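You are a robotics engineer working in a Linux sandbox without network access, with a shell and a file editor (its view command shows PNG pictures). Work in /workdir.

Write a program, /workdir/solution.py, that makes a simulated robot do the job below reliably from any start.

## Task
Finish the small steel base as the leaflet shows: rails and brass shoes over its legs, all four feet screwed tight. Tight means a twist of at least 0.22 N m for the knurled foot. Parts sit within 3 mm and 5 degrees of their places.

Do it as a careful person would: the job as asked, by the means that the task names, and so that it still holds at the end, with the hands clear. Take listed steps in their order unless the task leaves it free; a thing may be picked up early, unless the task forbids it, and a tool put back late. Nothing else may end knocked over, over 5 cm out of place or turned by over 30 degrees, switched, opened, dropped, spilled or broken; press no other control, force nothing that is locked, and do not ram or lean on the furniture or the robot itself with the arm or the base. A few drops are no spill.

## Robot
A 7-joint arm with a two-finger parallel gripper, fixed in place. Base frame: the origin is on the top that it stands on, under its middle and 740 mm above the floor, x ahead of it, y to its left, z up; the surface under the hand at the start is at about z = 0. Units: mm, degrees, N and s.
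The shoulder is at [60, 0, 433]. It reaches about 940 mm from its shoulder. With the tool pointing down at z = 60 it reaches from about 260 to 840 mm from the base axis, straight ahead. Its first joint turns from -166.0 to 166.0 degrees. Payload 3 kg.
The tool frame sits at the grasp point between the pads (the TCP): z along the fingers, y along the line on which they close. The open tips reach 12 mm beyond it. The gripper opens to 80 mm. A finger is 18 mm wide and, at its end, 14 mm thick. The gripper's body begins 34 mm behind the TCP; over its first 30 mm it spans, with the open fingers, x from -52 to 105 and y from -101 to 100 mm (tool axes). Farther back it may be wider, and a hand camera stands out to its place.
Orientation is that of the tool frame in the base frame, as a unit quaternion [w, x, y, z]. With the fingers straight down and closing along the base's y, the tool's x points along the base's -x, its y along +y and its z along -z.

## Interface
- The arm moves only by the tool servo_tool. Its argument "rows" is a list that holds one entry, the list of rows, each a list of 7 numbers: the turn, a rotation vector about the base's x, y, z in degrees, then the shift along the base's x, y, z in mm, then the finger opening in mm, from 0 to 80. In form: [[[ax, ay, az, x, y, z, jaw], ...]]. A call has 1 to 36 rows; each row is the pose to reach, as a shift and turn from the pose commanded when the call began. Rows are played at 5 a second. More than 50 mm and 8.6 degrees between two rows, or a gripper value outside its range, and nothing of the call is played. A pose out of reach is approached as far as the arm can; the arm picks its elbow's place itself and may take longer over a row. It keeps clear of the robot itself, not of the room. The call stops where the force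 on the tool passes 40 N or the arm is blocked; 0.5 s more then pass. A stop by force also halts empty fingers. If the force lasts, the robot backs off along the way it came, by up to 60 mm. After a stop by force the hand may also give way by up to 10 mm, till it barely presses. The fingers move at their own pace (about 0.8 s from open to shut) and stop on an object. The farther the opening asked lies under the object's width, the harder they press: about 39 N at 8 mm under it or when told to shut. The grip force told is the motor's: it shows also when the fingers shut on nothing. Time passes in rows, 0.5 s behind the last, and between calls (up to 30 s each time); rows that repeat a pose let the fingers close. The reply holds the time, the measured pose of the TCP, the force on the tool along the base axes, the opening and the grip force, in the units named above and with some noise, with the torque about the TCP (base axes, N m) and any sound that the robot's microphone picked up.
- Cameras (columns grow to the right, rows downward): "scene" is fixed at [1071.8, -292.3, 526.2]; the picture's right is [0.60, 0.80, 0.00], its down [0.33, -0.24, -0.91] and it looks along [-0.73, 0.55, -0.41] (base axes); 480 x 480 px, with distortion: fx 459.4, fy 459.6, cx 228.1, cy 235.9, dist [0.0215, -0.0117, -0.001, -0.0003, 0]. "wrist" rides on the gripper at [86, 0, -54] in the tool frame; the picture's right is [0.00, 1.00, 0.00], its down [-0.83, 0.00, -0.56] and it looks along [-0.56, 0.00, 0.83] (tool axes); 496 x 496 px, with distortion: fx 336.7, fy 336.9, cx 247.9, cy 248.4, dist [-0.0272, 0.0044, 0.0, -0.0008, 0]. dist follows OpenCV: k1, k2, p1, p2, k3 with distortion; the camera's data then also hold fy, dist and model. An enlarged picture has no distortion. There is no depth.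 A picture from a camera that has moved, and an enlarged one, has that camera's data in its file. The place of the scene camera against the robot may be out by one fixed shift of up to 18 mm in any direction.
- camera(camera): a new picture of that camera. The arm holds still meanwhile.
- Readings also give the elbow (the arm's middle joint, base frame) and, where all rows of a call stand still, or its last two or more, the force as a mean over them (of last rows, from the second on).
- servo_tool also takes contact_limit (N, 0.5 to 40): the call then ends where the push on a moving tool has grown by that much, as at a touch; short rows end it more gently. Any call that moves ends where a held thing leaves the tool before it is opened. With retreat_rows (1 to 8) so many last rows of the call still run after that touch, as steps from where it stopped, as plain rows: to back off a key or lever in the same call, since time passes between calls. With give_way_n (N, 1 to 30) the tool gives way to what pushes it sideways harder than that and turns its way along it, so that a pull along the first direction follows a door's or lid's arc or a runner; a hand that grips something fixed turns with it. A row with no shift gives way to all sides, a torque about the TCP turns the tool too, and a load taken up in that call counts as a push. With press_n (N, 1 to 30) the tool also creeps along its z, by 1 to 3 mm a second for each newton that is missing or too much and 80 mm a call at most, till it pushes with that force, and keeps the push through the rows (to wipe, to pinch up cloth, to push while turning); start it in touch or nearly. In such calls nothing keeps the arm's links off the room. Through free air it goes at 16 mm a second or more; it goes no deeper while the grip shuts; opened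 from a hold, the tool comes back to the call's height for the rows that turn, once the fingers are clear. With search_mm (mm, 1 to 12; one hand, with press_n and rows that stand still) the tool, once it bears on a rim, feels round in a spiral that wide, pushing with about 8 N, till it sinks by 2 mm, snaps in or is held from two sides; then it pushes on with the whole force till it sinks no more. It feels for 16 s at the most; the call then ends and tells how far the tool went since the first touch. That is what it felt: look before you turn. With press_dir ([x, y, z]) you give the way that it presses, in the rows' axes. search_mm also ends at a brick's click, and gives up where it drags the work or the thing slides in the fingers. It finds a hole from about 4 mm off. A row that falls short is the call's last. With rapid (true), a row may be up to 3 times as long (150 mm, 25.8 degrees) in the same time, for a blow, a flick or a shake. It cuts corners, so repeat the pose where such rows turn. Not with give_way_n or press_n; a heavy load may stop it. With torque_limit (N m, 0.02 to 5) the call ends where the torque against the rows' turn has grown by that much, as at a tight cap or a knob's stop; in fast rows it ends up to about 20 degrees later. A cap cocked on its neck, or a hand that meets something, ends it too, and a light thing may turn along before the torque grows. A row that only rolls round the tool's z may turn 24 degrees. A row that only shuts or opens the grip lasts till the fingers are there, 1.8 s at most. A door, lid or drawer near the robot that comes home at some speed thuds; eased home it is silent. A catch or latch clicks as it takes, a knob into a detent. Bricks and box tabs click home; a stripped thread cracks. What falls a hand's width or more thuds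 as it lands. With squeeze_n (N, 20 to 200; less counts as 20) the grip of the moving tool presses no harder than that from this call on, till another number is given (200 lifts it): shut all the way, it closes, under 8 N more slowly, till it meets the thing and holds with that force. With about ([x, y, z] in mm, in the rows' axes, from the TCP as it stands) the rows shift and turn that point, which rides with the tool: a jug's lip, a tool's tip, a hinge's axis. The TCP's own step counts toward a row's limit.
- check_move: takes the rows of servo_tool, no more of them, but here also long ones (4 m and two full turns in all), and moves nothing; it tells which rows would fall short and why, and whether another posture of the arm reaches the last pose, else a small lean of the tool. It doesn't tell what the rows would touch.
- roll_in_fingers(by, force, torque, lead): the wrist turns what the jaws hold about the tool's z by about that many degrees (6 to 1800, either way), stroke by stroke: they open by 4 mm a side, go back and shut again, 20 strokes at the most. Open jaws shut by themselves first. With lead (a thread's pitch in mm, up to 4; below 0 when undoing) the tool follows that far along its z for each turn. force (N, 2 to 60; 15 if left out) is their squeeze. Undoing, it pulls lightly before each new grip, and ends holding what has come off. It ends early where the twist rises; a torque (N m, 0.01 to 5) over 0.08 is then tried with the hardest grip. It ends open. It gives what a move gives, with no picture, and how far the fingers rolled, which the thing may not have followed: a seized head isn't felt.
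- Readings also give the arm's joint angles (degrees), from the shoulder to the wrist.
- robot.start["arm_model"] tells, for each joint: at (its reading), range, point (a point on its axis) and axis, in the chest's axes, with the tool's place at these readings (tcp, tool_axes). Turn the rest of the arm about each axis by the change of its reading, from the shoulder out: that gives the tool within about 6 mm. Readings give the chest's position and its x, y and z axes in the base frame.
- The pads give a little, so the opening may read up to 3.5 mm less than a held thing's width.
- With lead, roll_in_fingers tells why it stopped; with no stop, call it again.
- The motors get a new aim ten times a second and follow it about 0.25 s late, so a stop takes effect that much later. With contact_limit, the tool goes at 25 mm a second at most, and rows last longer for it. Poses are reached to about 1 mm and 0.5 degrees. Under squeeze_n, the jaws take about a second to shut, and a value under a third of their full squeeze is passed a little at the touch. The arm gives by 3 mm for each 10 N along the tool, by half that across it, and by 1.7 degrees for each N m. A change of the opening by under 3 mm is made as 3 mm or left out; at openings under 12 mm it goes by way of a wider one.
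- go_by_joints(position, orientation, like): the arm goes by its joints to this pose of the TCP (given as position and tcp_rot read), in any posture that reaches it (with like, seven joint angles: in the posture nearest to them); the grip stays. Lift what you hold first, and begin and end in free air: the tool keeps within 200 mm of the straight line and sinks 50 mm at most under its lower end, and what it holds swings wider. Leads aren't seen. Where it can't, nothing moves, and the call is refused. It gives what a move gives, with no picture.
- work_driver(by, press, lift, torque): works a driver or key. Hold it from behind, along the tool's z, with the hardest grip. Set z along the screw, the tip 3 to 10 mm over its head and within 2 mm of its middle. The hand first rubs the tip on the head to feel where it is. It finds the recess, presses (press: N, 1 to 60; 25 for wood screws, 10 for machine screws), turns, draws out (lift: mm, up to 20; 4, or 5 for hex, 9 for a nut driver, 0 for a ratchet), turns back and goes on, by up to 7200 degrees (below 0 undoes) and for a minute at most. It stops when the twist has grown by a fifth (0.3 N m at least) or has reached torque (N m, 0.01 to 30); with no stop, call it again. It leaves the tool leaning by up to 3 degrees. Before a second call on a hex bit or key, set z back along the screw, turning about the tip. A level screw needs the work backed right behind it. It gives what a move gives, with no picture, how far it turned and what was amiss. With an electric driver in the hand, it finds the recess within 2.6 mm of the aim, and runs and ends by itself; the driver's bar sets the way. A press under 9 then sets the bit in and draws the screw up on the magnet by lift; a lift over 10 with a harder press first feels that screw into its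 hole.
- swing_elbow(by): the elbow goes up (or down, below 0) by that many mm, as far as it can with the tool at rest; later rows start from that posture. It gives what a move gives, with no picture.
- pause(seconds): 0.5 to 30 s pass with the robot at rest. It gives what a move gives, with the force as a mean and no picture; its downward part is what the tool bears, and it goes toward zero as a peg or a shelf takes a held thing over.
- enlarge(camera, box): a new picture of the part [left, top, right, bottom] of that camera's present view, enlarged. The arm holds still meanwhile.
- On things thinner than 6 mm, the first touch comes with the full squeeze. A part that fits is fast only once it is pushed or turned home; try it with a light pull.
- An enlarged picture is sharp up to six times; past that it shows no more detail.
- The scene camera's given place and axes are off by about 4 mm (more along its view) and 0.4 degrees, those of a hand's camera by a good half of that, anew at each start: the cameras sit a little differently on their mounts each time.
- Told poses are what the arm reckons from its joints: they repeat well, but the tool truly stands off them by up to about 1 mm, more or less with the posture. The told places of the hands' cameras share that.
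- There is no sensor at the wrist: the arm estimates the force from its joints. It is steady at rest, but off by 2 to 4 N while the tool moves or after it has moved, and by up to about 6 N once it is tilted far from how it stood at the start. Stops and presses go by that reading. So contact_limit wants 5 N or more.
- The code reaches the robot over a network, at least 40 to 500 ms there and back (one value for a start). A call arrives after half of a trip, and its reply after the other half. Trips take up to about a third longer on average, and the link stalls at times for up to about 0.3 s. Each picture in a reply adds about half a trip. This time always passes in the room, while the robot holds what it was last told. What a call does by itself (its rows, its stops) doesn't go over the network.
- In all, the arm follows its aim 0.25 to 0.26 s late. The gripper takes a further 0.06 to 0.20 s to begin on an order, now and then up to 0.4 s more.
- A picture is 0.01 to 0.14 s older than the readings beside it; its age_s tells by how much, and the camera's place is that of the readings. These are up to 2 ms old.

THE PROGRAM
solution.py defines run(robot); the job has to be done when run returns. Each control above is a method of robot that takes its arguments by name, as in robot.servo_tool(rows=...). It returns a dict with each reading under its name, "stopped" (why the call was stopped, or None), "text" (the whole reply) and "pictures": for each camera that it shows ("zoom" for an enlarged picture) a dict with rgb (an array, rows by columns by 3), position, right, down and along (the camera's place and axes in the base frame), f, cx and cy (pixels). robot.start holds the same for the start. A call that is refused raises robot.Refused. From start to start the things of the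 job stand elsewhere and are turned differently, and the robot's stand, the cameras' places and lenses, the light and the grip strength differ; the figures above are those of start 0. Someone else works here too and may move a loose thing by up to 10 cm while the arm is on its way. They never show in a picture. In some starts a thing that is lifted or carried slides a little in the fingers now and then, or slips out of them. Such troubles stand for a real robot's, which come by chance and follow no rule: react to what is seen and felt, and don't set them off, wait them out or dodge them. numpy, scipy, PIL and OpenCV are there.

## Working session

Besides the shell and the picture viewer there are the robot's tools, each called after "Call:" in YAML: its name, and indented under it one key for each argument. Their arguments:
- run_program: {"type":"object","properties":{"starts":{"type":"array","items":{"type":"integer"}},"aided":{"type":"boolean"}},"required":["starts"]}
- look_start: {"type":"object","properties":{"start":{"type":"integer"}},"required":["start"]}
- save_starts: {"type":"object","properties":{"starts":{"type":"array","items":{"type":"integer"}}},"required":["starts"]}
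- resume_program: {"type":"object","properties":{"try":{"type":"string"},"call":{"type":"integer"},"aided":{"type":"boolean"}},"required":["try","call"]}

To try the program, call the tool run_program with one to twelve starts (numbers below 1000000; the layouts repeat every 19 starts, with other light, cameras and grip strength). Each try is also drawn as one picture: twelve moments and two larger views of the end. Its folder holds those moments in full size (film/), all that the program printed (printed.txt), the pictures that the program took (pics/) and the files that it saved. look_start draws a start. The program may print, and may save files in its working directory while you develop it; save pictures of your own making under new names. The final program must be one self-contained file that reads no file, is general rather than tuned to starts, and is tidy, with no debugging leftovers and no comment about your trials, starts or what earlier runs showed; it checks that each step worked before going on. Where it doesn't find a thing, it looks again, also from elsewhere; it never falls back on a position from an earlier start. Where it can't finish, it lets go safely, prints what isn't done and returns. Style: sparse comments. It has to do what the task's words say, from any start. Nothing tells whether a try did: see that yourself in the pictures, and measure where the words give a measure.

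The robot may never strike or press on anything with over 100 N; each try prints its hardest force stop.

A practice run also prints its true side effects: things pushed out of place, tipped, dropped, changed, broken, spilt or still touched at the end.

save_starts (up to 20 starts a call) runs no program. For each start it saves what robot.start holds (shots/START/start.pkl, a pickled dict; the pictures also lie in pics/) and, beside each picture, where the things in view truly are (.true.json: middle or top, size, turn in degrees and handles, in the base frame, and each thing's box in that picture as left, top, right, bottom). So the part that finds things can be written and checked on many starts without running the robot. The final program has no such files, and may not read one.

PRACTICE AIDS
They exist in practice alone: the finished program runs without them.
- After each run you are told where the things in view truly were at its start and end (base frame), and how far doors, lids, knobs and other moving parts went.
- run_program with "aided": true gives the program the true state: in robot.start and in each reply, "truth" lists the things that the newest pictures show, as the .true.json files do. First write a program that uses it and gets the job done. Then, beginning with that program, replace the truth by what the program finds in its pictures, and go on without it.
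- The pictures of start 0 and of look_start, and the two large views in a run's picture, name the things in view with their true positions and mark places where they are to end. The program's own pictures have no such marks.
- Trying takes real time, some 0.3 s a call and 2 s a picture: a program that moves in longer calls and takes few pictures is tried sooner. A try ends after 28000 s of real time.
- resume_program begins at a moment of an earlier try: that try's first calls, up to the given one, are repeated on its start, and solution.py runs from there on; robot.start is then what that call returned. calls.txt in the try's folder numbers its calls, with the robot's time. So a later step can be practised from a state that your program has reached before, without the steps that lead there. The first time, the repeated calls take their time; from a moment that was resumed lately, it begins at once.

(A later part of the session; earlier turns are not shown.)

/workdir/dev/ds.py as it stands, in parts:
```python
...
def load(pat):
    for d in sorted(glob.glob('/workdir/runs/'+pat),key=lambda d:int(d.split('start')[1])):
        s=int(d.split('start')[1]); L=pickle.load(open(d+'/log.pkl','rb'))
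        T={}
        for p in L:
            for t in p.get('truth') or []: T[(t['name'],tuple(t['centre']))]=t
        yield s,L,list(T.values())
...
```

Call:
run_program:
  starts: [13,16,17,7,8]
  aided: true

```text
start 13: the program ran to its end; ended at 71 s after 31 calls; force stops 0; side effects: none; picture: runs/008_start13/film.png
truly, at the start (base frame, mm): long walnut rail middle [725.0, -145.0, 7.0], turned -74.0 degrees; long walnut rail middle [872.0, -36.0, 7.0], turned 102.0 degrees; short maple rail middle [290.0, -262.0, 7.0], turned -87.0 degrees; brass leg shoe middle [385.0, 75.0, 17.0], turned -114.0 degrees; brass leg shoe middle [621.0, 39.0, 17.0], turned -117.0 degrees; brass leg shoe middle [533.0, 39.0, 17.0], turned 100.0 degrees; brass leg shoe middle [472.0, -15.0, 17.0], turned 41.0 degrees; knurled foot middle [470.0, 60.0, 18.0], turned 32.0 degrees; knurled foot middle [350.0, 142.0, 18.0], turned -11.0 degrees; knurled foot middle [302.0, -61.0, 18.0], turned 180.0 degrees; small steel base middle [500.0, -175.0, 70.0], turned 180.0 degrees
truly, at the end (base frame, mm): long walnut rail middle [725.0, -145.0, 7.0], turned -74.0 degrees; long walnut rail middle [872.0, -36.0, 7.0], turned 102.0 degrees; short maple rail middle [290.0, -262.0, 7.0], turned -87.0 degrees; short maple rail middle [209.0, -273.0, 7.0], turned -96.0 degrees; brass leg shoe middle [385.0, 75.0, 17.0], turned -114.0 degrees; brass leg shoe middle [621.0, 39.0, 17.0], turned -117.0 degrees; brass leg shoe middle [533.0, 39.0, 17.0], turned 100.0 degrees; brass leg shoe middle [472.0, -15.0, 17.0], turned 41.0 degrees; knurled foot middle [470.0, 60.0, 18.0], turned 32.0 degrees; knurled foot middle [350.0, 142.0, 18.0], turned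 -11.0 degrees; knurled foot middle [302.0, -61.0, 18.0], turned 180.0 degrees; knurled foot middle [189.0, 79.0, 18.0], turned -4.0 degrees; small steel base middle [500.0, -175.0, 70.0], turned 180.0 degrees
4 [array([628.4, -95.1, 140. ]), array([379.1, -95.1, 140. ]), array([ 379. , -254.7,  140. ]), array([ 628.4, -254.7,  140. ])]
calib 9 [-2.7000e-01 -1.2000e-01  1.0000e-01  1.9200e+00 -4.4000e-01 -1.1200e+00
  6.2594e+02 -9.4930e+01  1.3980e+02] rms 0.087

start 16: the program ran to its end; ended at 66 s after 31 calls; force stops 0; side effects: none; picture: runs/008_start16/film.png
truly, at the start (base frame, mm): long walnut rail middle [477.0, -531.0, 7.0], turned -137.0 degrees; long walnut rail middle [638.0, -582.0, 7.0], turned 11.0 degrees; short maple rail middle [75.0, -352.0, 7.0], turned -139.0 degrees; brass leg shoe middle [460.0, -343.0, 17.0], turned -92.0 degrees; brass leg shoe middle [530.0, -330.0, 17.0], turned 142.0 degrees; brass leg shoe middle [449.0, -227.0, 17.0], turned -130.0 degrees; brass leg shoe middle [411.0, -294.0, 17.0], turned -25.0 degrees; knurled foot middle [242.0, 7.0, 18.0], turned -100.0 degrees; knurled foot middle [310.0, -110.0, 18.0], turned 143.0 degrees; knurled foot middle [352.0, -95.0, 18.0], turned 133.0 degrees; knurled foot middle [330.0, -10.0, 18.0], turned -146.0 degrees; small steel base middle [301.0, -406.0, 70.0], turned 135.0 degrees
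truly, at the end (base frame, mm): long walnut rail middle [477.0, -531.0, 7.0], turned -137.0 degrees; long walnut rail middle [638.0, -582.0, 7.0], turned 11.0 degrees; short maple rail middle [75.0, -352.0, 7.0], turned -139.0 degrees; short maple rail middle [28.0, -238.0, 7.0], turned -151.0 degrees; brass leg shoe middle [460.0, -343.0, 17.0], turned -92.0 degrees; brass leg shoe middle [530.0, -330.0, 17.0], turned 142.0 degrees; brass leg shoe middle [449.0, -227.0, 17.0], turned -130.0 degrees; brass leg shoe middle [411.0, -294.0, 17.0], turned -25.0 degrees; knurled foot middle [242.0, 7.0, 18.0], turned -100.0 degrees; knurled foot middle [310.0, -110.0, 18.0], turned 143.0 degrees; knurled foot middle [352.0, -95.0, 18.0], turned 133.0 degrees; knurled foot middle [330.0, -10.0, 18.0], turned -146.0 degrees; small steel base middle [301.0, -406.0, 70.0], turned 135.0 degrees
4 [array([ 159.8, -373.7,  140. ]), array([ 337.8, -549.2,  140. ]), array([ 450.2, -435.5,  140. ]), array([ 272.3, -259.8,  140. ])]
calib 9 [-5.0000e-02  1.9000e-01  4.3000e-01  2.5500e+00  8.0000e-02  5.8000e-01
  2.6923e+02 -2.6195e+02  1.3983e+02] rms 0.183

start 17: the program ran to its end; ended at 67 s after 31 calls; force stops 0; side effects: none; picture: runs/008_start17/film.png
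truly, at the start (base frame, mm): long walnut rail middle [746.0, 251.0, 7.0], turned -46.0 degrees; long walnut rail middle [819.0, 345.0, 7.0], turned -42.0 degrees; short maple rail middle [472.0, -55.0, 7.0], turned -48.0 degrees; short maple rail middle [344.0, -104.0, 7.0], turned -14.0 degrees; brass leg shoe middle [551.0, 277.0, 17.0], turned 28.0 degrees; brass leg shoe middle [363.0, 217.0, 17.0], turned 127.0 degrees; brass leg shoe middle [338.0, 174.0, 17.0], turned -134.0 degrees; brass leg shoe middle [512.0, 186.0, 17.0], turned -87.0 degrees; knurled foot middle [265.0, 192.0, 18.0], turned -64.0 degrees; knurled foot middle [419.0, 256.0, 18.0], turned 131.0 degrees; knurled foot middle [327.0, 103.0, 18.0], turned -129.0 degrees; knurled foot middle [220.0, 84.0, 18.0], turned -155.0 degrees; small steel base middle [619.0, 88.0, 70.0], turned -135.0 degrees
truly, at the end (base frame, mm): long walnut rail middle [746.0, 251.0, 7.0], turned -46.0 degrees; long walnut rail middle [819.0, 345.0, 7.0], turned -42.0 degrees; short maple rail middle [472.0, -55.0, 7.0], turned -48.0 degrees; short maple rail middle [344.0, -104.0, 7.0], turned -14.0 degrees; brass leg shoe middle [551.0, 277.0, 17.0], turned 28.0 degrees; brass leg shoe middle [363.0, 217.0, 17.0], turned 127.0 degrees; brass leg shoe middle [338.0, 174.0, 17.0], turned -134.0 degrees; brass leg shoe middle [512.0, 186.0, 17.0], turned -87.0 degrees; knurled foot middle [265.0, 192.0, 18.0], turned -64.0 degrees; knurled foot middle [419.0, 256.0, 18.0], turned 131.0 degrees; knurled foot middle [327.0, 103.0, 18.0], turned -129.0 degrees; knurled foot middle [220.0, 84.0, 18.0], turned -155.0 degrees; small steel base middle [619.0, 88.0, 70.0], turned -135.0 degrees
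4 [array([651.2, 235.1, 140. ]), array([474.5,  57.4, 140. ]), array([588.1, -55.7, 140. ]), array([765.2, 121.9, 140. ])]
calib 9 [-8.0000e-02  1.3000e-01  4.0000e-01 -1.0400e+00  5.3000e-01  2.5800e+00
  4.7344e+02  5.6460e+01  1.3991e+02] rms 0.083

start 7: the program ran to its end; ended at 64 s after 31 calls; force stops 0; side effects: none; picture: runs/008_start7/film.png
truly, at the start (base frame, mm): long walnut rail middle [676.0, 324.0, 7.0], turned -51.0 degrees; long walnut rail middle [722.0, 499.0, 7.0], turned 133.0 degrees; short maple rail middle [468.0, -58.0, 7.0], turned -41.0 degrees; short maple rail middle [319.0, -65.0, 7.0], turned -57.0 degrees; brass leg shoe middle [490.0, 298.0, 17.0], turned 124.0 degrees; brass leg shoe middle [443.0, 250.0, 17.0], turned 155.0 degrees; brass leg shoe middle [407.0, 296.0, 17.0], turned -86.0 degrees; brass leg shoe middle [277.0, 212.0, 17.0], turned -136.0 degrees; knurled foot middle [439.0, 369.0, 18.0], turned 30.0 degrees; knurled foot middle [334.0, 370.0, 18.0], turned -18.0 degrees; small steel base middle [548.0, 159.0, 70.0], turned -135.0 degrees
truly, at the end (base frame, mm): long walnut rail middle [676.0, 324.0, 7.0], turned -51.0 degrees; long walnut rail middle [722.0, 499.0, 7.0], turned 133.0 degrees; short maple rail middle [468.0, -58.0, 7.0], turned -41.0 degrees; short maple rail middle [319.0, -65.0, 7.0], turned -57.0 degrees; brass leg shoe middle [490.0, 298.0, 17.0], turned 124.0 degrees; brass leg shoe middle [443.0, 250.0, 17.0], turned 155.0 degrees; brass leg shoe middle [407.0, 296.0, 17.0], turned -86.0 degrees; brass leg shoe middle [277.0, 212.0, 17.0], turned -136.0 degrees; knurled foot middle [439.0, 369.0, 18.0], turned 30.0 degrees; knurled foot middle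 [231.0, 119.0, 18.0], turned 110.0 degrees; knurled foot middle [334.0, 370.0, 18.0], turned -18.0 degrees; knurled foot middle [351.0, 76.0, 18.0], turned -132.0 degrees; small steel base middle [548.0, 159.0, 70.0], turned -135.0 degrees
4 [array([576.1, 302.8, 140. ]), array([399.6, 126.1, 140. ]), array([512.8,  13.3, 140. ]), array([689. , 189.9, 140. ])]
calib 9 [ 5.1000e-01 -8.0000e-02 -4.1000e-01 -2.3000e+00  6.4000e-01  6.9000e-01
  5.7869e+02  3.0592e+02  1.4092e+02] rms 0.184

start 8: the program ran to its end; ended at 68 s after 31 calls; force stops 0; side effects: none; picture: runs/008_start8/film.png
truly, at the start (base frame, mm): long walnut rail middle [619.0, 317.0, 7.0], turned -45.0 degrees; long walnut rail middle [741.0, 341.0, 7.0], turned -50.0 degrees; short maple rail middle [407.0, -63.0, 7.0], turned -40.0 degrees; short maple rail middle [342.0, -149.0, 7.0], turned -30.0 degrees; brass leg shoe middle [492.0, 330.0, 17.0], turned -74.0 degrees; brass leg shoe middle [500.0, 249.0, 17.0], turned -161.0 degrees; brass leg shoe middle [459.0, 212.0, 17.0], turned -128.0 degrees; brass leg shoe middle [553.0, 286.0, 17.0], turned -12.0 degrees; knurled foot middle [414.0, 168.0, 18.0], turned -116.0 degrees; knurled foot middle [405.0, 261.0, 18.0], turned -179.0 degrees; knurled foot middle [273.0, 86.0, 21.0], turned -68.0 degrees; knurled foot middle [292.0, 197.0, 18.0], turned -59.0 degrees
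truly, at the end (base frame, mm): long walnut rail middle [619.0, 317.0, 7.0], turned -45.0 degrees; long walnut rail middle [741.0, 341.0, 7.0], turned -50.0 degrees; short maple rail middle [407.0, -63.0, 7.0], turned -40.0 degrees; short maple rail middle [342.0, -149.0, 7.0], turned -30.0 degrees; brass leg shoe middle [492.0, 330.0, 17.0], turned -74.0 degrees; brass leg shoe middle [500.0, 249.0, 17.0], turned -161.0 degrees; brass leg shoe middle [459.0, 212.0, 17.0], turned -128.0 degrees; brass leg shoe middle [553.0, 286.0, 17.0], turned -12.0 degrees; knurled foot middle [414.0, 168.0, 18.0], turned -116.0 degrees; knurled foot middle [405.0, 261.0, 18.0], turned -179.0 degrees; knurled foot middle [273.0, 86.0, 21.0], turned -68.0 degrees; knurled foot middle [292.0, 197.0, 18.0], turned -59.0 degrees; small steel base middle [548.0, 88.0, 70.0], turned -135.0 degrees
4 [array([577.2, 234.7, 140. ]), array([400.7,  57.3, 140. ]), array([513.8, -55.9, 140. ]), array([691. , 121.4, 140. ])]
calib 9 [ 8.0000e-02 -2.0000e-02  2.1000e-01  3.2400e+00 -8.6000e-01  1.2200e+00
  5.8005e+02  2.3316e+02  1.3973e+02] rms 0.143
```

```bash
cd /workdir; ls dev runs; cat dev/p0_head.py dev/p1_vision.py
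```

```text
dev:
a.png
dbg.py
ds.py
e1.py
m_scene0.png
m_scene12.png
m_wrist0.png
m_wrist12.png
mk.sh
mont.py
p0_head.py
p1_vision.py
p2_arm.py
sheet.py
t.py
v0.py
x0.py
x1.py

runs:
002_start1
003_start13
004_start0
005_start4
006_start14
007_start0
007_start1
007_start2
007_start3
007_start4
007_start5
007_start6
007_start7
007_start8
007_start9
008_start13
008_start16
008_start17
008_start7
008_start8
"""Finishes the steel base: long rails, short rails, brass shoes, then the four feet."""
import itertools

import cv2
import numpy as np
from scipy.optimize import least_squares
from scipy.spatial.transform import Rotation as Rot

LEG_TOP, SPAN_X, SPAN_Y = 140.0, 250.0, 160.0
LEGS = np.array([[x * SPAN_X / 2, y * SPAN_Y / 2, 0] for x, y in ((1, 1), (-1, 1), (-1, -1), (1, -1))])
UP = np.array([0.0, 0.0, 1.0])


def rz(deg):
    return Rot.from_euler("z", deg, degrees=True)


def ry(deg):
    return Rot.from_euler("y", deg, degrees=True)


def wrap(deg, period=360.0):
    return (deg + period / 2) % period - period / 2


def bearing(v):
    return float(np.degrees(np.arctan2(v[1], v[0])))


def norm(v):
    return float(np.linalg.norm(v))


def angle(a, b):
    return float(np.degrees((a * b.inv()).magnitude()))


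class Pose:
    def __init__(self, p, R=None):
        self.p = np.array(p, float)
        self.R = Rot.identity() if R is None else R

    def __call__(self, points):
        return self.R.apply(points) + self.p

    def __mul__(self, other):
        return Pose(self(other.p), self.R * other.R)

    def __add__(self, shift):
        return Pose(self.p + shift, self.R)

    def inv(self):
        return Pose(-self.R.inv().apply(self.p), self.R.inv())

    def axis(self, i):
        return self.R.as_matrix()[:, i]

    @property
    def yaw(self):
        return bearing(self.axis(0))


# ---------------------------------------------------------------- seeing

class View:
    """A picture and its camera; mount corrects the camera's told turn and place."""

    def __init__(self, picture, mount=np.zeros(6)):
        self.picture = picture
        self.rgb = np.asarray(picture["rgb"], np.float32)
        self.size = self.rgb.shape[0]
        told = Rot.from_matrix(np.array([picture[k] for k in ("right", "down", "along")]).T)
        self.pose = Pose(picture["position"], told) * Pose(mount[3:], Rot.from_rotvec(mount[:3], degrees=True))
        self.eye, self.axes = self.pose.p, self.pose.R.as_matrix()
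        self.f = np.array([picture["f"], picture.get("fy", picture["f"])])
        self.centre = np.array([picture["cx"], picture["cy"]])
        self.dist = picture.get("dist")

    def project(self, points):
        c = (np.asarray(points, float) - self.eye) @ self.axes
        x, y = (np.clip(c[..., i] / np.maximum(c[..., 2], 1.0), -1.5, 1.5) for i in (0, 1))
        if self.dist is not None:
            k1, k2, p1, p2, k3 = self.dist
            r2 = x * x + y * y
            k = 1 + r2 * (k1 + r2 * (k2 + r2 * k3))
            x, y = x * k + 2 * p1 * x * y + p2 * (r2 + 2 * x * x), y * k + p1 * (r2 + 2 * y * y) + 2 * p2 * x * y
        return np.stack([x, y], -1) * self.f + self.centre

    def scale(self, point):
        """Pixels per mm at this point."""
        return self.f[0] / max((point - self.eye) @ self.axes[:, 2], 1.0)

    def shows(self, points, margin=2):
        uv = self.project(points)
        return ((uv > margin) & (uv < self.size - 1 - margin)).all(-1)

    def colours(self, points):
        return sample(self.rgb, self.project(points)[None])[0]


def sample(image, uv):
    uv = uv.astype(np.float32)
    return cv2.remap(image, uv[..., 0], uv[..., 1], cv2.INTER_LINEAR, borderMode=cv2.BORDER_REPLICATE)


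def tones(rgb):
    """Log brightness, redness and blueness: light and colour cast only shift them."""
    c = np.log(rgb + 8.0)
    return np.stack([c.mean(-1), c[..., 0] - c[..., 1], c[..., 2] - c[..., 1]], -1)


class Plan:
    """A picture redrawn from straight above, true to scale at one height."""

    def __init__(self, view, centre, half, step):
        self.step, self.corner = step, np.array([centre[0] - half, centre[1] - half, centre[2]], float)
        n = int(2 * half / step) + 1
        self.points = self.point(np.stack(np.meshgrid(np.arange(n), np.arange(n)), -1))
        blur = 0.4 * step * view.scale(np.asarray(centre, float))
        rgb = cv2.GaussianBlur(view.rgb, (0, 0), blur) if blur > 0.6 else view.rgb
        self.rgb = sample(rgb, view.project(self.points))
        self.seen = view.shows(self.points)

    def point(self, cells):
        cells = np.asarray(cells, float) * self.step
        return self.corner + np.concatenate([cells, 0 * cells[..., :1]], -1)

    def peaks(self, kind, table=None):
        """Places where the kind's outline and tint both fit, the best first."""
        c = np.log(self.rgb + 25.0)
        gx, gy = (cv2.Sobel(c, cv2.CV_32F, *d, scale=1 / 8) for d in ((1, 0), (0, 1)))
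        a, b = (gx * gx - gy * gy).sum(-1), (2 * gx * gy).sum(-1)
        strength = np.hypot(a, b) + 0.003
        tint = 0 * a if table is None else kind.tint(*np.moveaxis(tones(self.rgb) - table, -1, 0))
        field = (np.dstack([a / strength, b / strength, tint]) * self.seen[..., None]).astype(np.float32)
        r = int(np.linalg.norm(np.vstack([kind.edges[0], kind.around]), axis=1).max() / self.step) + 2
        field = cv2.copyMakeBorder(field, r, r, r, r, cv2.BORDER_CONSTANT)
        best, turn = np.full(self.seen.shape, -1.0, np.float32), np.zeros(self.seen.shape)
        for yaw in kind.yaws:
            along = rz(yaw).apply(kind.edges[1])
            twice = 2 * np.arctan2(along[:, 1], along[:, 0])
            stamp = np.zeros((2 * r + 1, 2 * r + 1, 3), np.float32)
            for points, layer, weight in ((kind.edges[0], 0, -np.cos(twice)), (kind.edges[0], 1, -np.sin(twice)),
                                          (kind.face, 2, 1.0), (kind.around, 2, -1.0)):
                col, row = np.rint(rz(yaw).apply(points)[:, :2] / self.step).astype(int).T + r
                np.add.at(stamp[..., layer], (row, col), weight / len(points))
            score = cv2.matchTemplate(field, stamp, cv2.TM_CCORR)
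            turn[score > best] = yaw
            best = np.maximum(best, score)
        k = 2 * int(kind.apart / self.step) + 1
        rows, cols = np.nonzero((best >= cv2.dilate(best, np.ones((k, k)))) & (best > kind.least))
        found = [(best[r, c], Pose(self.point([c, r]), rz(turn[r, c]))) for r, c in zip(rows, cols)]
        return sorted(found, key=lambda f: -f[0])


def line(a, b, step=1.5):
    a, b = np.array(a, float), np.array(b, float)
    n = max(int(norm(b - a) / step), 2)
    return a + np.outer(np.linspace(0, 1, n), b - a), np.tile((b - a) / norm(b - a), (n, 1))


def join(*edges):
    return tuple(np.vstack(e) for e in zip(*edges))


def rectangle(length, width, x=0.0, y=0.0, z=0.0, step=1.5, trim=2.0):
    a, b = length / 2, width / 2
    return join(*(line((x + trim - a, y + s * b, z), (x + a - trim, y + s * b, z), step) for s in (-1, 1)),
                *(line((x + s * a, y + trim - b, z), (x + s * a, y + b - trim, z), step) for s in (-1, 1)))


def circle(radius, x=0.0, y=0.0, z=0.0, n=40):
    t = np.arange(n) * 2 * np.pi / n
    return np.c_[x + radius * np.cos(t), y + radius * np.sin(t), z + 0 * t], np.c_[-np.sin(t), np.cos(t), 0 * t]


def patch(length, width, step=4.0):
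    x, y = (np.linspace(-s / 2, s / 2, int(s / step) + 2) for s in (length, width))
    return np.array([[a, b, 0.0] for a in x for b in y])


def edge_offsets(view, points, tangents, reach):
    """For each outline point: its normal in the picture, the nearest strong edge along it (px), and its strength."""
    uv = view.project(points)
    t = view.project(points + 0.2 * tangents) - uv
    normals = np.c_[-t[:, 1], t[:, 0]] / (np.linalg.norm(t, axis=1, keepdims=True) + 1e-9)
    steps = np.linspace(-1, 1, 33) * max(reach * view.scale(points.mean(0)), 4.0)
    gap = steps[1] - steps[0]
    image = cv2.GaussianBlur(np.log(view.rgb + 40.0), (0, 0), max(1.0, 0.9 * gap))
    profile = sample(image, uv[:, None] + steps[:, None] * normals[:, None])
    slope = np.linalg.norm(np.gradient(profile, axis=1), axis=2) * max(1.5, gap) / gap
    crest = (slope[:, 1:-1] >= slope[:, :-2]) & (slope[:, 1:-1] > slope[:, 2:])
    i = 1 + np.argmax(crest * slope[:, 1:-1] * np.exp(-(steps[1:-1] / steps[-1]) ** 2), axis=1)
    n = np.arange(len(i))
    left, mid, right = slope[n, i - 1], slope[n, i], slope[n, i + 1]
    offset = steps[i] + gap * np.clip(0.5 * (left - right) / (left - 2 * mid + right - 1e-9), -1, 1)
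    return uv, normals, offset, np.clip(mid / 0.03, 0, 1) * crest.any(1)


def fit(views, edges, pose, slack, reaches, hidden=None):
    """Moves the pose till its outline lies on the pictures' edges. Gives it and the share of the outline found.

    slack: how far it may shift (mm) and turn (degrees) along its own axes; reaches: how far edges are sought.
    """
    slack = np.array(slack, float)
    start, x, share = pose, np.zeros(6), 0.0

    def moved(x):
        return start * Pose(x[:3] * slack[:3], Rot.from_rotvec(x[3:] * slack[3:], degrees=True))

    for reach in reaches:
        pose, rows, count = moved(x), [], 0
        for view in views:
            points, tangents = edges(pose.inv()(view.eye)) if callable(edges) else edges
            keep = view.shows(pose(points), 4)
            if hidden is not None:
                keep &= ~hidden(view, pose(points))
            if keep.sum() < 12:
                continue
            points, count = points[keep], count + keep.sum()
            uv, normals, offset, strength = edge_offsets(view, pose(points), pose.R.apply(tangents[keep]), reach)
            slopes = [((view.project(moved(x + d)(points)) - uv) * normals).sum(1) / 0.01 for d in np.eye(6) * 0.01]
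            scale = view.scale(pose(points).mean(0))
            rows.append(np.c_[np.array(slopes).T / scale, offset / scale, strength, 0 * offset + 1 / scale])
        if not rows:
            return pose, 0.0
        rows = np.vstack(rows)
        jac, offset, strength, pixel = rows[:, :6], rows[:, 6], rows[:, 7], rows[:, 8]
        step = np.zeros(6)
        for width in np.geomspace(0.6, 0.2, 6) * reach:
            weight = strength / (1 + ((offset - jac @ step) / np.maximum(width, 0.7 * pixel)) ** 2) ** 2
            weight = weight * 30 / (count * (0.25 * reach) ** 2)
            step = np.linalg.solve(jac.T @ (jac * weight[:, None]) + np.eye(6), jac.T @ (weight * offset) - x)
        x = x + step
        share = float(np.mean(strength * (np.abs(offset - jac @ step) < 0.5 + pixel)))
    return moved(x), share


def soft(x):
    return np.clip(0.5 + x, 0.0, 1.0)


class Kind:
    """What a part looks like. Its frame lies in the middle of its top face, with x along its length."""

    def __init__(self, name, size, edges, tint=None, yaws=(0,), least=1.0, step=2.0, apart=16.0, holes=(), face=None):
        self.name, self.size, self.edges, self.tint, self.yaws = name, np.array(size, float), edges, tint, yaws
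        self.least, self.step, self.apart = least, step, apart
        self.face = patch(size[0] - 6, size[1] - 6) if face is None else face
        self.around = rectangle(size[0] + 12, size[1] + 12, step=4)[0]
        for x, width in holes:
            self.face = self.face[np.abs(self.face - [x, 0, 0]).max(1) > width / 2 + 2]
            self.around = np.vstack([self.around, patch(width - 5, width - 5, 3) + [x, 0, 0]])


def rail(name, span, tint):
    holes = [(s * span / 2, 25.6) for s in (-1, 1)]
    edges = join(rectangle(span + 55.6, 43.6), *(rectangle(w, w, x, step=0.8) for x, w in holes))
    return Kind(name, (span + 56, 44, 14), edges, tint, range(0, 180, 3), 0.85, 2.5, 30, holes)


LONG = rail("long walnut rail", SPAN_X,
            lambda light, red, blue: soft(-5 * light - 1.2) * soft(20 * red - 0.8) * soft(10 * blue + 2))
SHORT = rail("short maple rail", SPAN_Y,
             lambda light, red, blue: np.clip(2 * light - 5 * blue, -0.4, 1.2) * soft(10 * blue + 3))
SHOE = Kind("brass shoe", (30, 30, 34.5), join(rectangle(29.8, 29.8, step=1), circle(4.85, n=60)),
            lambda light, red, blue: np.maximum(soft(-8 * blue - 1.4), soft(6 * light - 1.8)),
            range(0, 90, 10), 1.1, 1.5, holes=[(0, 8)])
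FOOT = Kind("foot", (36, 36, 28), circle(17.5),
            lambda light, red, blue: 2 * soft(-6 * light - 1.2) * soft(20 * blue - 2) * soft(20 * red + 3.4),
            face=join(circle(5, n=8), circle(10, n=16), circle(14, n=16))[0], least=0.7)
RACK = Kind("rack", (240, 40, 18), rectangle(240, 40), lambda light, red, blue: soft(-15 * red - 2.4),
            range(0, 180, 4), 1.0, 3.0, 100)
FRAME = Kind("base", (274, 184, 22),
             join(*(line((-105, s * y, 0), (105, s * y, 0)) for s in (-1, 1) for y in (69, 91)),
                  *(line((s * x, -60, 0), (s * x, 60, 0)) for s in (-1, 1) for x in (114, 136))),
             yaws=range(0, 180, 3), least=0.55, apart=60)
RING = Kind("ring", (13, 13, LEG_TOP), join(circle(6.5), circle(4.15)), least=0.4, step=0.4, apart=5)


def hull_edges(radius, top, bottom, eye, n):
    """The outline of an upright cylinder as seen from the eye."""
    edges = []
    for z, face_seen in ((top, eye[2] > top), (bottom, eye[2] < bottom)):
        points, tangents = circle(radius, z=z, n=n)
        keep = (points[:, :2] @ eye[:2] > radius ** 2) != face_seen
        edges.append((points[keep], tangents[keep]))
    if norm(eye[:2]) > max(radius, 0.2 * abs(eye[2])):
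        for side in (-1, 1):
            p = rz(bearing(eye) + side * np.degrees(np.arccos(radius / norm(eye[:2])))).apply([radius, 0, 0])
            edges.append(line(p + UP * top, p + UP * bottom, 1.2))
    return join(*edges)


def foot_edges(eye):
    points, tangents = join(hull_edges(8.5, -14, -18, eye, 24), hull_edges(3.8, -21, -34.5, eye, 12))
    rays = points[:, None] + np.linspace(0.5, 45, 40)[:, None] * ((eye - points) / norm(eye))[:, None]
    behind = ((np.hypot(rays[..., 0], rays[..., 1]) < 19) & (np.abs(rays[..., 2] + 7) < 7.1)).any(1)
    return join(hull_edges(17.5, -1.0, -13.5, eye, 72), (points[~behind], tangents[~behind]))
```

```bash
cd /workdir; cat dev/p2_arm.py dev/dbg.py dev/mk.sh dev/e1.py dev/ds.py dev/sheet.py
```

```text
# ---------------------------------------------------------------- moving

class Trouble(Exception):
    """A step didn't work."""


def tool(yaw, tilt=0.0):
    """Fingers down with the camera looking towards yaw; tilt swings the fingers away from there, the camera up."""
    return rz(yaw) * ry(180 + tilt)


def blend(a, b, t):
    return Pose(a.p + t * (b.p - a.p), Rot.from_rotvec(t * (b.R * a.R.inv()).as_rotvec()) * a.R)


def steps(path, mm, deg):
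    """Poses along path(0..1), easing in and out, no farther apart than given."""
    n = 1
    while True:
        t = np.linspace(0, 1, n + 1)
        poses = [path(s) for s in t - 0.6 * np.sin(2 * np.pi * t) / (2 * np.pi)]
        worst = max(max(norm(a.p - b.p) / mm, angle(a.R, b.R) / deg) for a, b in zip(poses, poses[1:]))
        if worst <= 1:
            return poses[1:]
        n = max(n + 1, int(n * worst))


def straight(a, b, mm=40.0, deg=8.0):
    return steps(lambda t: blend(a, b, t), mm, deg)


class Arm:
    CRUISE = 305.0

    def __init__(self, robot):
        self.robot = robot
        self.read(robot.start)
        self.goal, self.jaw = self.at, 80.0
        self.shoulder = np.array(robot.start["chest position"]) + robot.start["arm_model"]["point"][1]
        view = View(robot.start["pictures"]["wrist"])
        self.camera = self.at.inv() * view.pose

    def read(self, reply):
        w, x, y, z = reply["tcp_rot"]
        self.at, self.reply = Pose(reply["position"], Rot.from_quat([x, y, z, w])), reply
        return reply

    def rows(self, poses, jaw):
        return [[[*map(float, (p.R * self.goal.R.inv()).as_rotvec(degrees=True)), *map(float, p.p - self.goal.p),
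                  float(jaw)] for p in poses]]

    def play(self, poses, jaw=None, may_stop=False, **options):
        """Runs the poses. Gives why they were stopped, or None."""
        self.jaw = self.jaw if jaw is None else jaw
        for i in range(0, len(poses), 36):
            reply = self.read(self.robot.servo_tool(rows=self.rows(poses[i:i + 36], self.jaw), **options))
            self.goal = poses[i:i + 36][-1]
            if reply["stopped"] or norm(self.at.p - self.goal.p) > 4 or "press_n" in options:
                self.goal = self.at
            if reply["stopped"]:
                if may_stop:
                    return reply["stopped"]
                raise Trouble("the arm was stopped: " + reply["stopped"])
        return None

    def move(self, pose, mm=40.0, deg=8.0, rest=0, **options):
        return self.play(straight(self.goal, pose, mm, deg) + [pose] * rest, **options)

    def polar(self, pose):
        """Radius, bearing and height about the shoulder, then the hand's roll and lean against that bearing."""
        d = pose.p - self.shoulder
        local = rz(-bearing(d)) * pose.R * ry(180)
        q = local.as_quat()
        roll = wrap(np.degrees(2 * np.arctan2(q[2], q[3])) - 45) + 45
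        return np.r_[norm(d[:2]), bearing(d), pose.p[2], roll, (local * rz(-roll)).as_rotvec()]

    def unpolar(self, v):
        return Pose(self.shoulder * [1, 1, 0] + rz(v[1]).apply([v[0], 0, v[2]]),
                    rz(v[1]) * Rot.from_rotvec(v[4:]) * rz(v[3]) * ry(180))

    def arc(self, a, b, mm=45.0, deg=8.0):
        """Round the robot rather than through it, and the way round that the wrist can roll."""
        a, b = self.polar(a), self.polar(b)
        return steps(lambda t: self.unpolar(a + t * (b - a)), mm, deg)

    def wrist(self, pose):
        across = np.cross(UP, pose.p - 207 * pose.axis(2) - self.shoulder)
        inward = np.cross(pose.axis(2), -across)
        return pose.p - 207 * pose.axis(2) + 88 * inward / norm(inward)

    def within_reach(self, pose, spare=0.0):
        return 225 + spare < norm(self.wrist(pose) - self.shoulder) < 714 - spare

    def above(self, pose):
        """The place at cruising height from which the hand comes down to this pose."""
        v = self.polar(pose)
        v[0], v[2] = np.clip(v[0], 330, 760), max(v[2], self.CRUISE)
        return self.unpolar(v)

    def route(self, pose):
        up, over = self.above(self.goal), self.above(pose)
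        if norm(pose.p - self.goal.p) < 120 and abs(self.polar(pose)[3] - self.polar(self.goal)[3]) < 100:
            return self.arc(self.goal, pose)
        legs = [(a, b) for a, b in ((self.goal, up), (up, over), (over, pose)) if norm(a.p - b.p) + angle(a.R, b.R) > 0.1]
        return [p for a, b in legs for p in self.arc(a, b)]

    def travel(self, pose, rest=2, **options):
        self.play(self.route(pose) + [pose] * rest, **options)

    def can_follow(self, poses):
        poses = [poses[i] for i in sorted(set(np.linspace(0, len(poses) - 1, 36).astype(int)))]
        try:
            return "fall short" not in self.robot.check_move(rows=self.rows(poses, self.jaw))["text"]
        except self.robot.Refused:
            return False


class Eyes:
    def __init__(self, arm):
        self.arm, self.robot, self.mount = arm, arm.robot, np.zeros(6)
        self.lens = self.robot.start["pictures"]["wrist"]

    def expected(self, pose=None):
        """The view that the hand's camera has from this pose of the tool."""
        camera = (pose or self.arm.at) * self.arm.camera
        right, down, along = camera.R.as_matrix().T
        return View(dict(self.lens, position=camera.p, right=right, down=down, along=along), self.mount)

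    def wide(self):
        return View(self.robot.camera(camera="wrist")["pictures"]["wrist"], self.mount)

    def zoom(self, points, margin):
        """An enlarged view of these points and that many mm about them."""
        view, points = self.expected(), np.atleast_2d(points)
        uv = np.clip(view.project(points), 0, view.size)
        half = np.ptp(uv, axis=0).max() / 2 + margin * view.scale(points.mean(0))
        half = int(np.clip(half, 42, view.size / 2 - 8))
        u, v = np.clip((uv.min(0) + uv.max(0)) / 2, half, view.size - half).astype(int).tolist()
        reply = self.robot.enlarge(camera="wrist", box=[u - half, v - half, u + half, v + half])
        return View(reply["pictures"]["zoom"], self.mount)

    def post(self, point, yaw, tilt, distance, slant, side=0.0):
        """The tool's pose with the camera that far from the point, looking at it slant degrees off the vertical."""
        eye = point + (rz(yaw) * ry(-slant)).apply([0, side, distance])
        return Pose(eye - tool(yaw, tilt).apply(self.arm.camera.p), tool(yaw, tilt))

    def bore(self, kind, point, doubt):
        """Finds a round hole near the point. Gives its place and the view, or None."""
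        view = self.zoom(point, doubt + 10)
        for _, pose in Plan(view, point, doubt + 8, kind.step).peaks(kind)[:2]:
            pose, share = fit([view], kind.edges, pose, (2, 2, 0, 0, 0, 0), (1.0, 0.6, 0.5))
            if share > 0.6:
                return pose.p, view
        return None

    def calibrate(self, ring):
        """Looks at one leg's ring from all round to learn how the camera truly sits on the hand."""
        ahead, sights = bearing(ring - self.arm.shoulder), []
        for yaw, *rest in ((180, 34, 330, 0, 0), (180, 0, 130, 15, 0), (90, 0, 130, 45, 0), (90, 0, 230, 12, 80),
                           (0, 0, 130, 15, -45), (0, -15, 150, 50, 0), (0, 25, 130, 0, 0), (-85, 0, 130, 15, 0),
                           (-85, 0, 130, 50, 40)):
            self.arm.travel(self.post(ring, ahead + yaw, *rest), rest=4)
            found = self.bore(RING, ring, 9)
            if found:
                sights.append((found[1].picture, found[1].project(found[0])))
        if len(sights) < 6:
            raise Trouble("the leg's ring wasn't seen often enough to check the camera")

        def misses(x):
            views = [View(picture, x[:6]) for picture, _ in sights]
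            off = [(v.project(x[6:]) - uv) / v.scale(x[6:]) for v, (_, uv) in zip(views, sights)]
            return np.r_[np.ravel(off) / 0.12, x[:3] / 0.4, x[3:6] / 2.5, (x[8] - LEG_TOP) / 1.0]

        result = least_squares(misses, np.r_[np.zeros(6), ring], loss="soft_l1")
        self.mount = result.x[:6]
        print('calib', len(sights), result.x.round(2), 'rms', np.std(result.fun[:-7] * .12).round(3))  # DBG
        return result.x[6:]



import pickle as _pk
_LOG=[]
class _Spy:
    def __init__(s,r): s.r=r; s.start=r.start; s.Refused=r.Refused; s.n=0; s.last=r.start
    def __getattr__(s,name):
        f=getattr(s.r,name)
        def g(**kw):
            rep=f(**kw); s.n+=1
            if 'position' in rep: s.last=rep
            for p in rep.get('pictures',{}).values():
                _LOG.append(dict(p,n=s.n,tag='wide' if name=='camera' else 'zoom',truth=rep.get('truth'),tcp=s.last['position'],quat=s.last['tcp_rot']))
            _CALLS.append(f"{s.n} {name} { {k:v for k,v in kw.items() if k!='rows'} } rows={len(kw['rows'][0]) if 'rows' in kw else ''} | "+' ; '.join(l for l in rep['text'].split('\n') if not l.startswith(('chest','elbow','joints allow'))))
            return rep
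        return g
_CALLS=[]
_run=run
def run(robot):
    global SPY
    SPY=_Spy(robot)
    try: _run(SPY)
    finally:
        _pk.dump(_LOG,open('log.pkl','wb')); open('spy.txt','w').write('\n'.join(_CALLS))
#!/bin/bash
cd /workdir/dev; cat "$@" dbg.py > ../solution.py; python3 -m py_compile ../solution.py
def run(robot):
    arm=Arm(robot); eyes=Eyes(arm)
    s=View(robot.start['pictures']['scene']); aim=s.eye+s.axes[:,2]*(100-s.eye[2])/s.axes[2,2]
    az=bearing(aim-arm.shoulder)
    arm.travel(Pose([*aim[:2],480],tool(az)),rest=0)
    arm.travel(eyes.post(aim*[1,1,0],az+180,34,780,0))
    w=eyes.wide(); T=_LOG[-1]['truth']
    base=Plan(w,[*aim[:2],22],500,2).peaks(FRAME)[0][1]; base.p[2]=140
    rings=[eyes.bore(RING,p,12) for p in base(LEGS)]
    rings=[r[0] for r in rings if r]
    ring=min(rings,key=lambda r:norm(r-aim))
    print(len(rings),[r.round(1) for r in rings])
    eyes.calibrate(ring)
    for t in T:
        if 'foot' in t['name'] and (t['tilt'] or t['centre'][2]>19):
            p=np.array(t['centre'],float); a=bearing(p-arm.shoulder)
            for args in ((a+180,25,260,0),(a+180,0,260,35)):
                arm.travel(eyes.post(p,*args)); eyes.zoom(p,35); _LOG[-1].update(tag='foot',t=t,mount=eyes.mount)
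import pickle,glob,numpy as np
BASE={0:(300,375,0),1:(548.5,17.7,-135),2:(300,375,0),3:(300,375,0),4:(500,25,180),5:(500,-175,180),6:(618.7,88.4,-135),7:(548,159.1,-135),8:(477.3,159.1,-135),9:(400,375,0),10:(548,159.1,-135),11:(400,375,0),12:(548,159.1,-135),13:(500,-175,180),14:(548,159.1,-135),15:(400,375,0),16:(300.5,-406.6,135),17:(618.7,88.4,-135),18:(548,159.1,-135)}
def load(pat):
    for d in sorted(glob.glob('/workdir/runs/'+pat),key=lambda d:int(d.split('start')[1])):
        s=int(d.split('start')[1]); L=pickle.load(open(d+'/log.pkl','rb'))
        T={}
        for p in L:
            for t in p.get('truth') or []: T[(t['name'],tuple(t['centre']))]=t
        yield s,L,list(T.values())
def lib(*parts):
    g={}
    for p in parts: exec(compile(open('/workdir/dev/'+p).read(),p,'exec'),g)
    return g
import sys,glob,cv2,numpy as np,os
def sheet(files,out='/workdir/dev/a.png',cols=4,size=480):
    ims=[]
    for f in files:
        im=cv2.resize(cv2.imread(f),(size,size),interpolation=cv2.INTER_AREA)
        cv2.putText(im,os.path.basename(f)[:-4],(4,16),0,0.5,(0,0,255),1); ims.append(im)
    while len(ims)%cols: ims.append(ims[0]*0)
    cv2.imwrite(out,np.vstack([np.hstack(ims[i:i+cols]) for i in range(0,len(ims),cols)]))
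if __name__=='__main__':
    d=sys.argv[1]; a,b=int(sys.argv[2]),int(sys.argv[3])
    cols=int(sys.argv[4]) if len(sys.argv)>4 else 4
    size=int(sys.argv[5]) if len(sys.argv)>5 else 400
    fs=[f for f in sorted(glob.glob(d+'/pics/*.png'),key=lambda f:int(os.path.basename(f).split('_')[0])) if a<=int(os.path.basename(f).split('_')[0])<=b]
    print(len(fs)); sheet(fs,cols=cols,size=size)
```

View /workdir/start0/pics/000_scene.png

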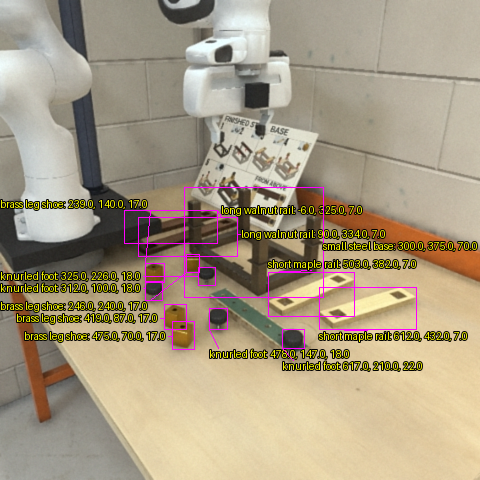

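```bash
cd /workdir/dev; sed -i 's/8:(477.3,159.1,-135)/8:(548,88.4,-135)/' ds.py; cat > t.py <<'E'
from ds import *
import cv2
ims=[]
for s,L,T in load('008_*'):
    for p in L:
        if p['tag']=='foot':
            im=cv2.resize(np.ascontiguousarray(p['rgb'][...,::-1]),(400,400)); cv2.putText(im,f"{s} {p['t']['centre']} t{p['t']['tilt']}",(4,16),0,0.5,(0,0,255),1); ims.append(im); print(s,p['t'])
while len(ims)%4: ims.append(ims[0]*0)
cv2.imwrite('a.png',np.vstack([np.hstack(ims[i:i+4]) for i in range(0,len(ims),4)]))
E
python3 t.py
```

```text
7 {'name': 'knurled foot', 'centre': [351.0, 76.0, 18.0], 'size': [36.0, 36.0, 35.0], 'yaw': -132.0, 'tilt': 180, 'foot_top_z': [0.0, 35.0]}
7 {'name': 'knurled foot', 'centre': [351.0, 76.0, 18.0], 'size': [36.0, 36.0, 35.0], 'yaw': -132.0, 'tilt': 180, 'foot_top_z': [0.0, 35.0]}
8 {'name': 'knurled foot', 'centre': [273.0, 86.0, 21.0], 'size': [36.0, 36.0, 35.0], 'yaw': -68.0, 'tilt': 6, 'foot_top_z': [1.0, 41.0]}
8 {'name': 'knurled foot', 'centre': [273.0, 86.0, 21.0], 'size': [36.0, 36.0, 35.0], 'yaw': -68.0, 'tilt': 6, 'foot_top_z': [1.0, 41.0]}
13 {'name': 'knurled foot', 'centre': [302.0, -61.0, 18.0], 'size': [36.0, 36.0, 35.0], 'yaw': 180.0, 'tilt': 96, 'foot_top_z': [-4.0, 40.0]}
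13 {'name': 'knurled foot', 'centre': [302.0, -61.0, 18.0], 'size': [36.0, 36.0, 35.0], 'yaw': 180.0, 'tilt': 96, 'foot_top_z': [-4.0, 40.0]}
16 {'name': 'knurled foot', 'centre': [310.0, -110.0, 18.0], 'size': [36.0, 36.0, 35.0], 'yaw': 143.0, 'tilt': 96, 'foot_top_z': [-9.0, 45.0]}
16 {'name': 'knurled foot', 'centre': [310.0, -110.0, 18.0], 'size': [36.0, 36.0, 35.0], 'yaw': 143.0, 'tilt': 96, 'foot_top_z': [-9.0, 45.0]}
17 {'name': 'knurled foot', 'centre': [327.0, 103.0, 18.0], 'size': [36.0, 36.0, 35.0], 'yaw': -129.0, 'tilt': 96, 'foot_top_z': [-9.0, 45.0]}
17 {'name': 'knurled foot', 'centre': [327.0, 103.0, 18.0], 'size': [36.0, 36.0, 35.0], 'yaw': -129.0, 'tilt': 96, 'foot_top_z': [-9.0, 45.0]}
```

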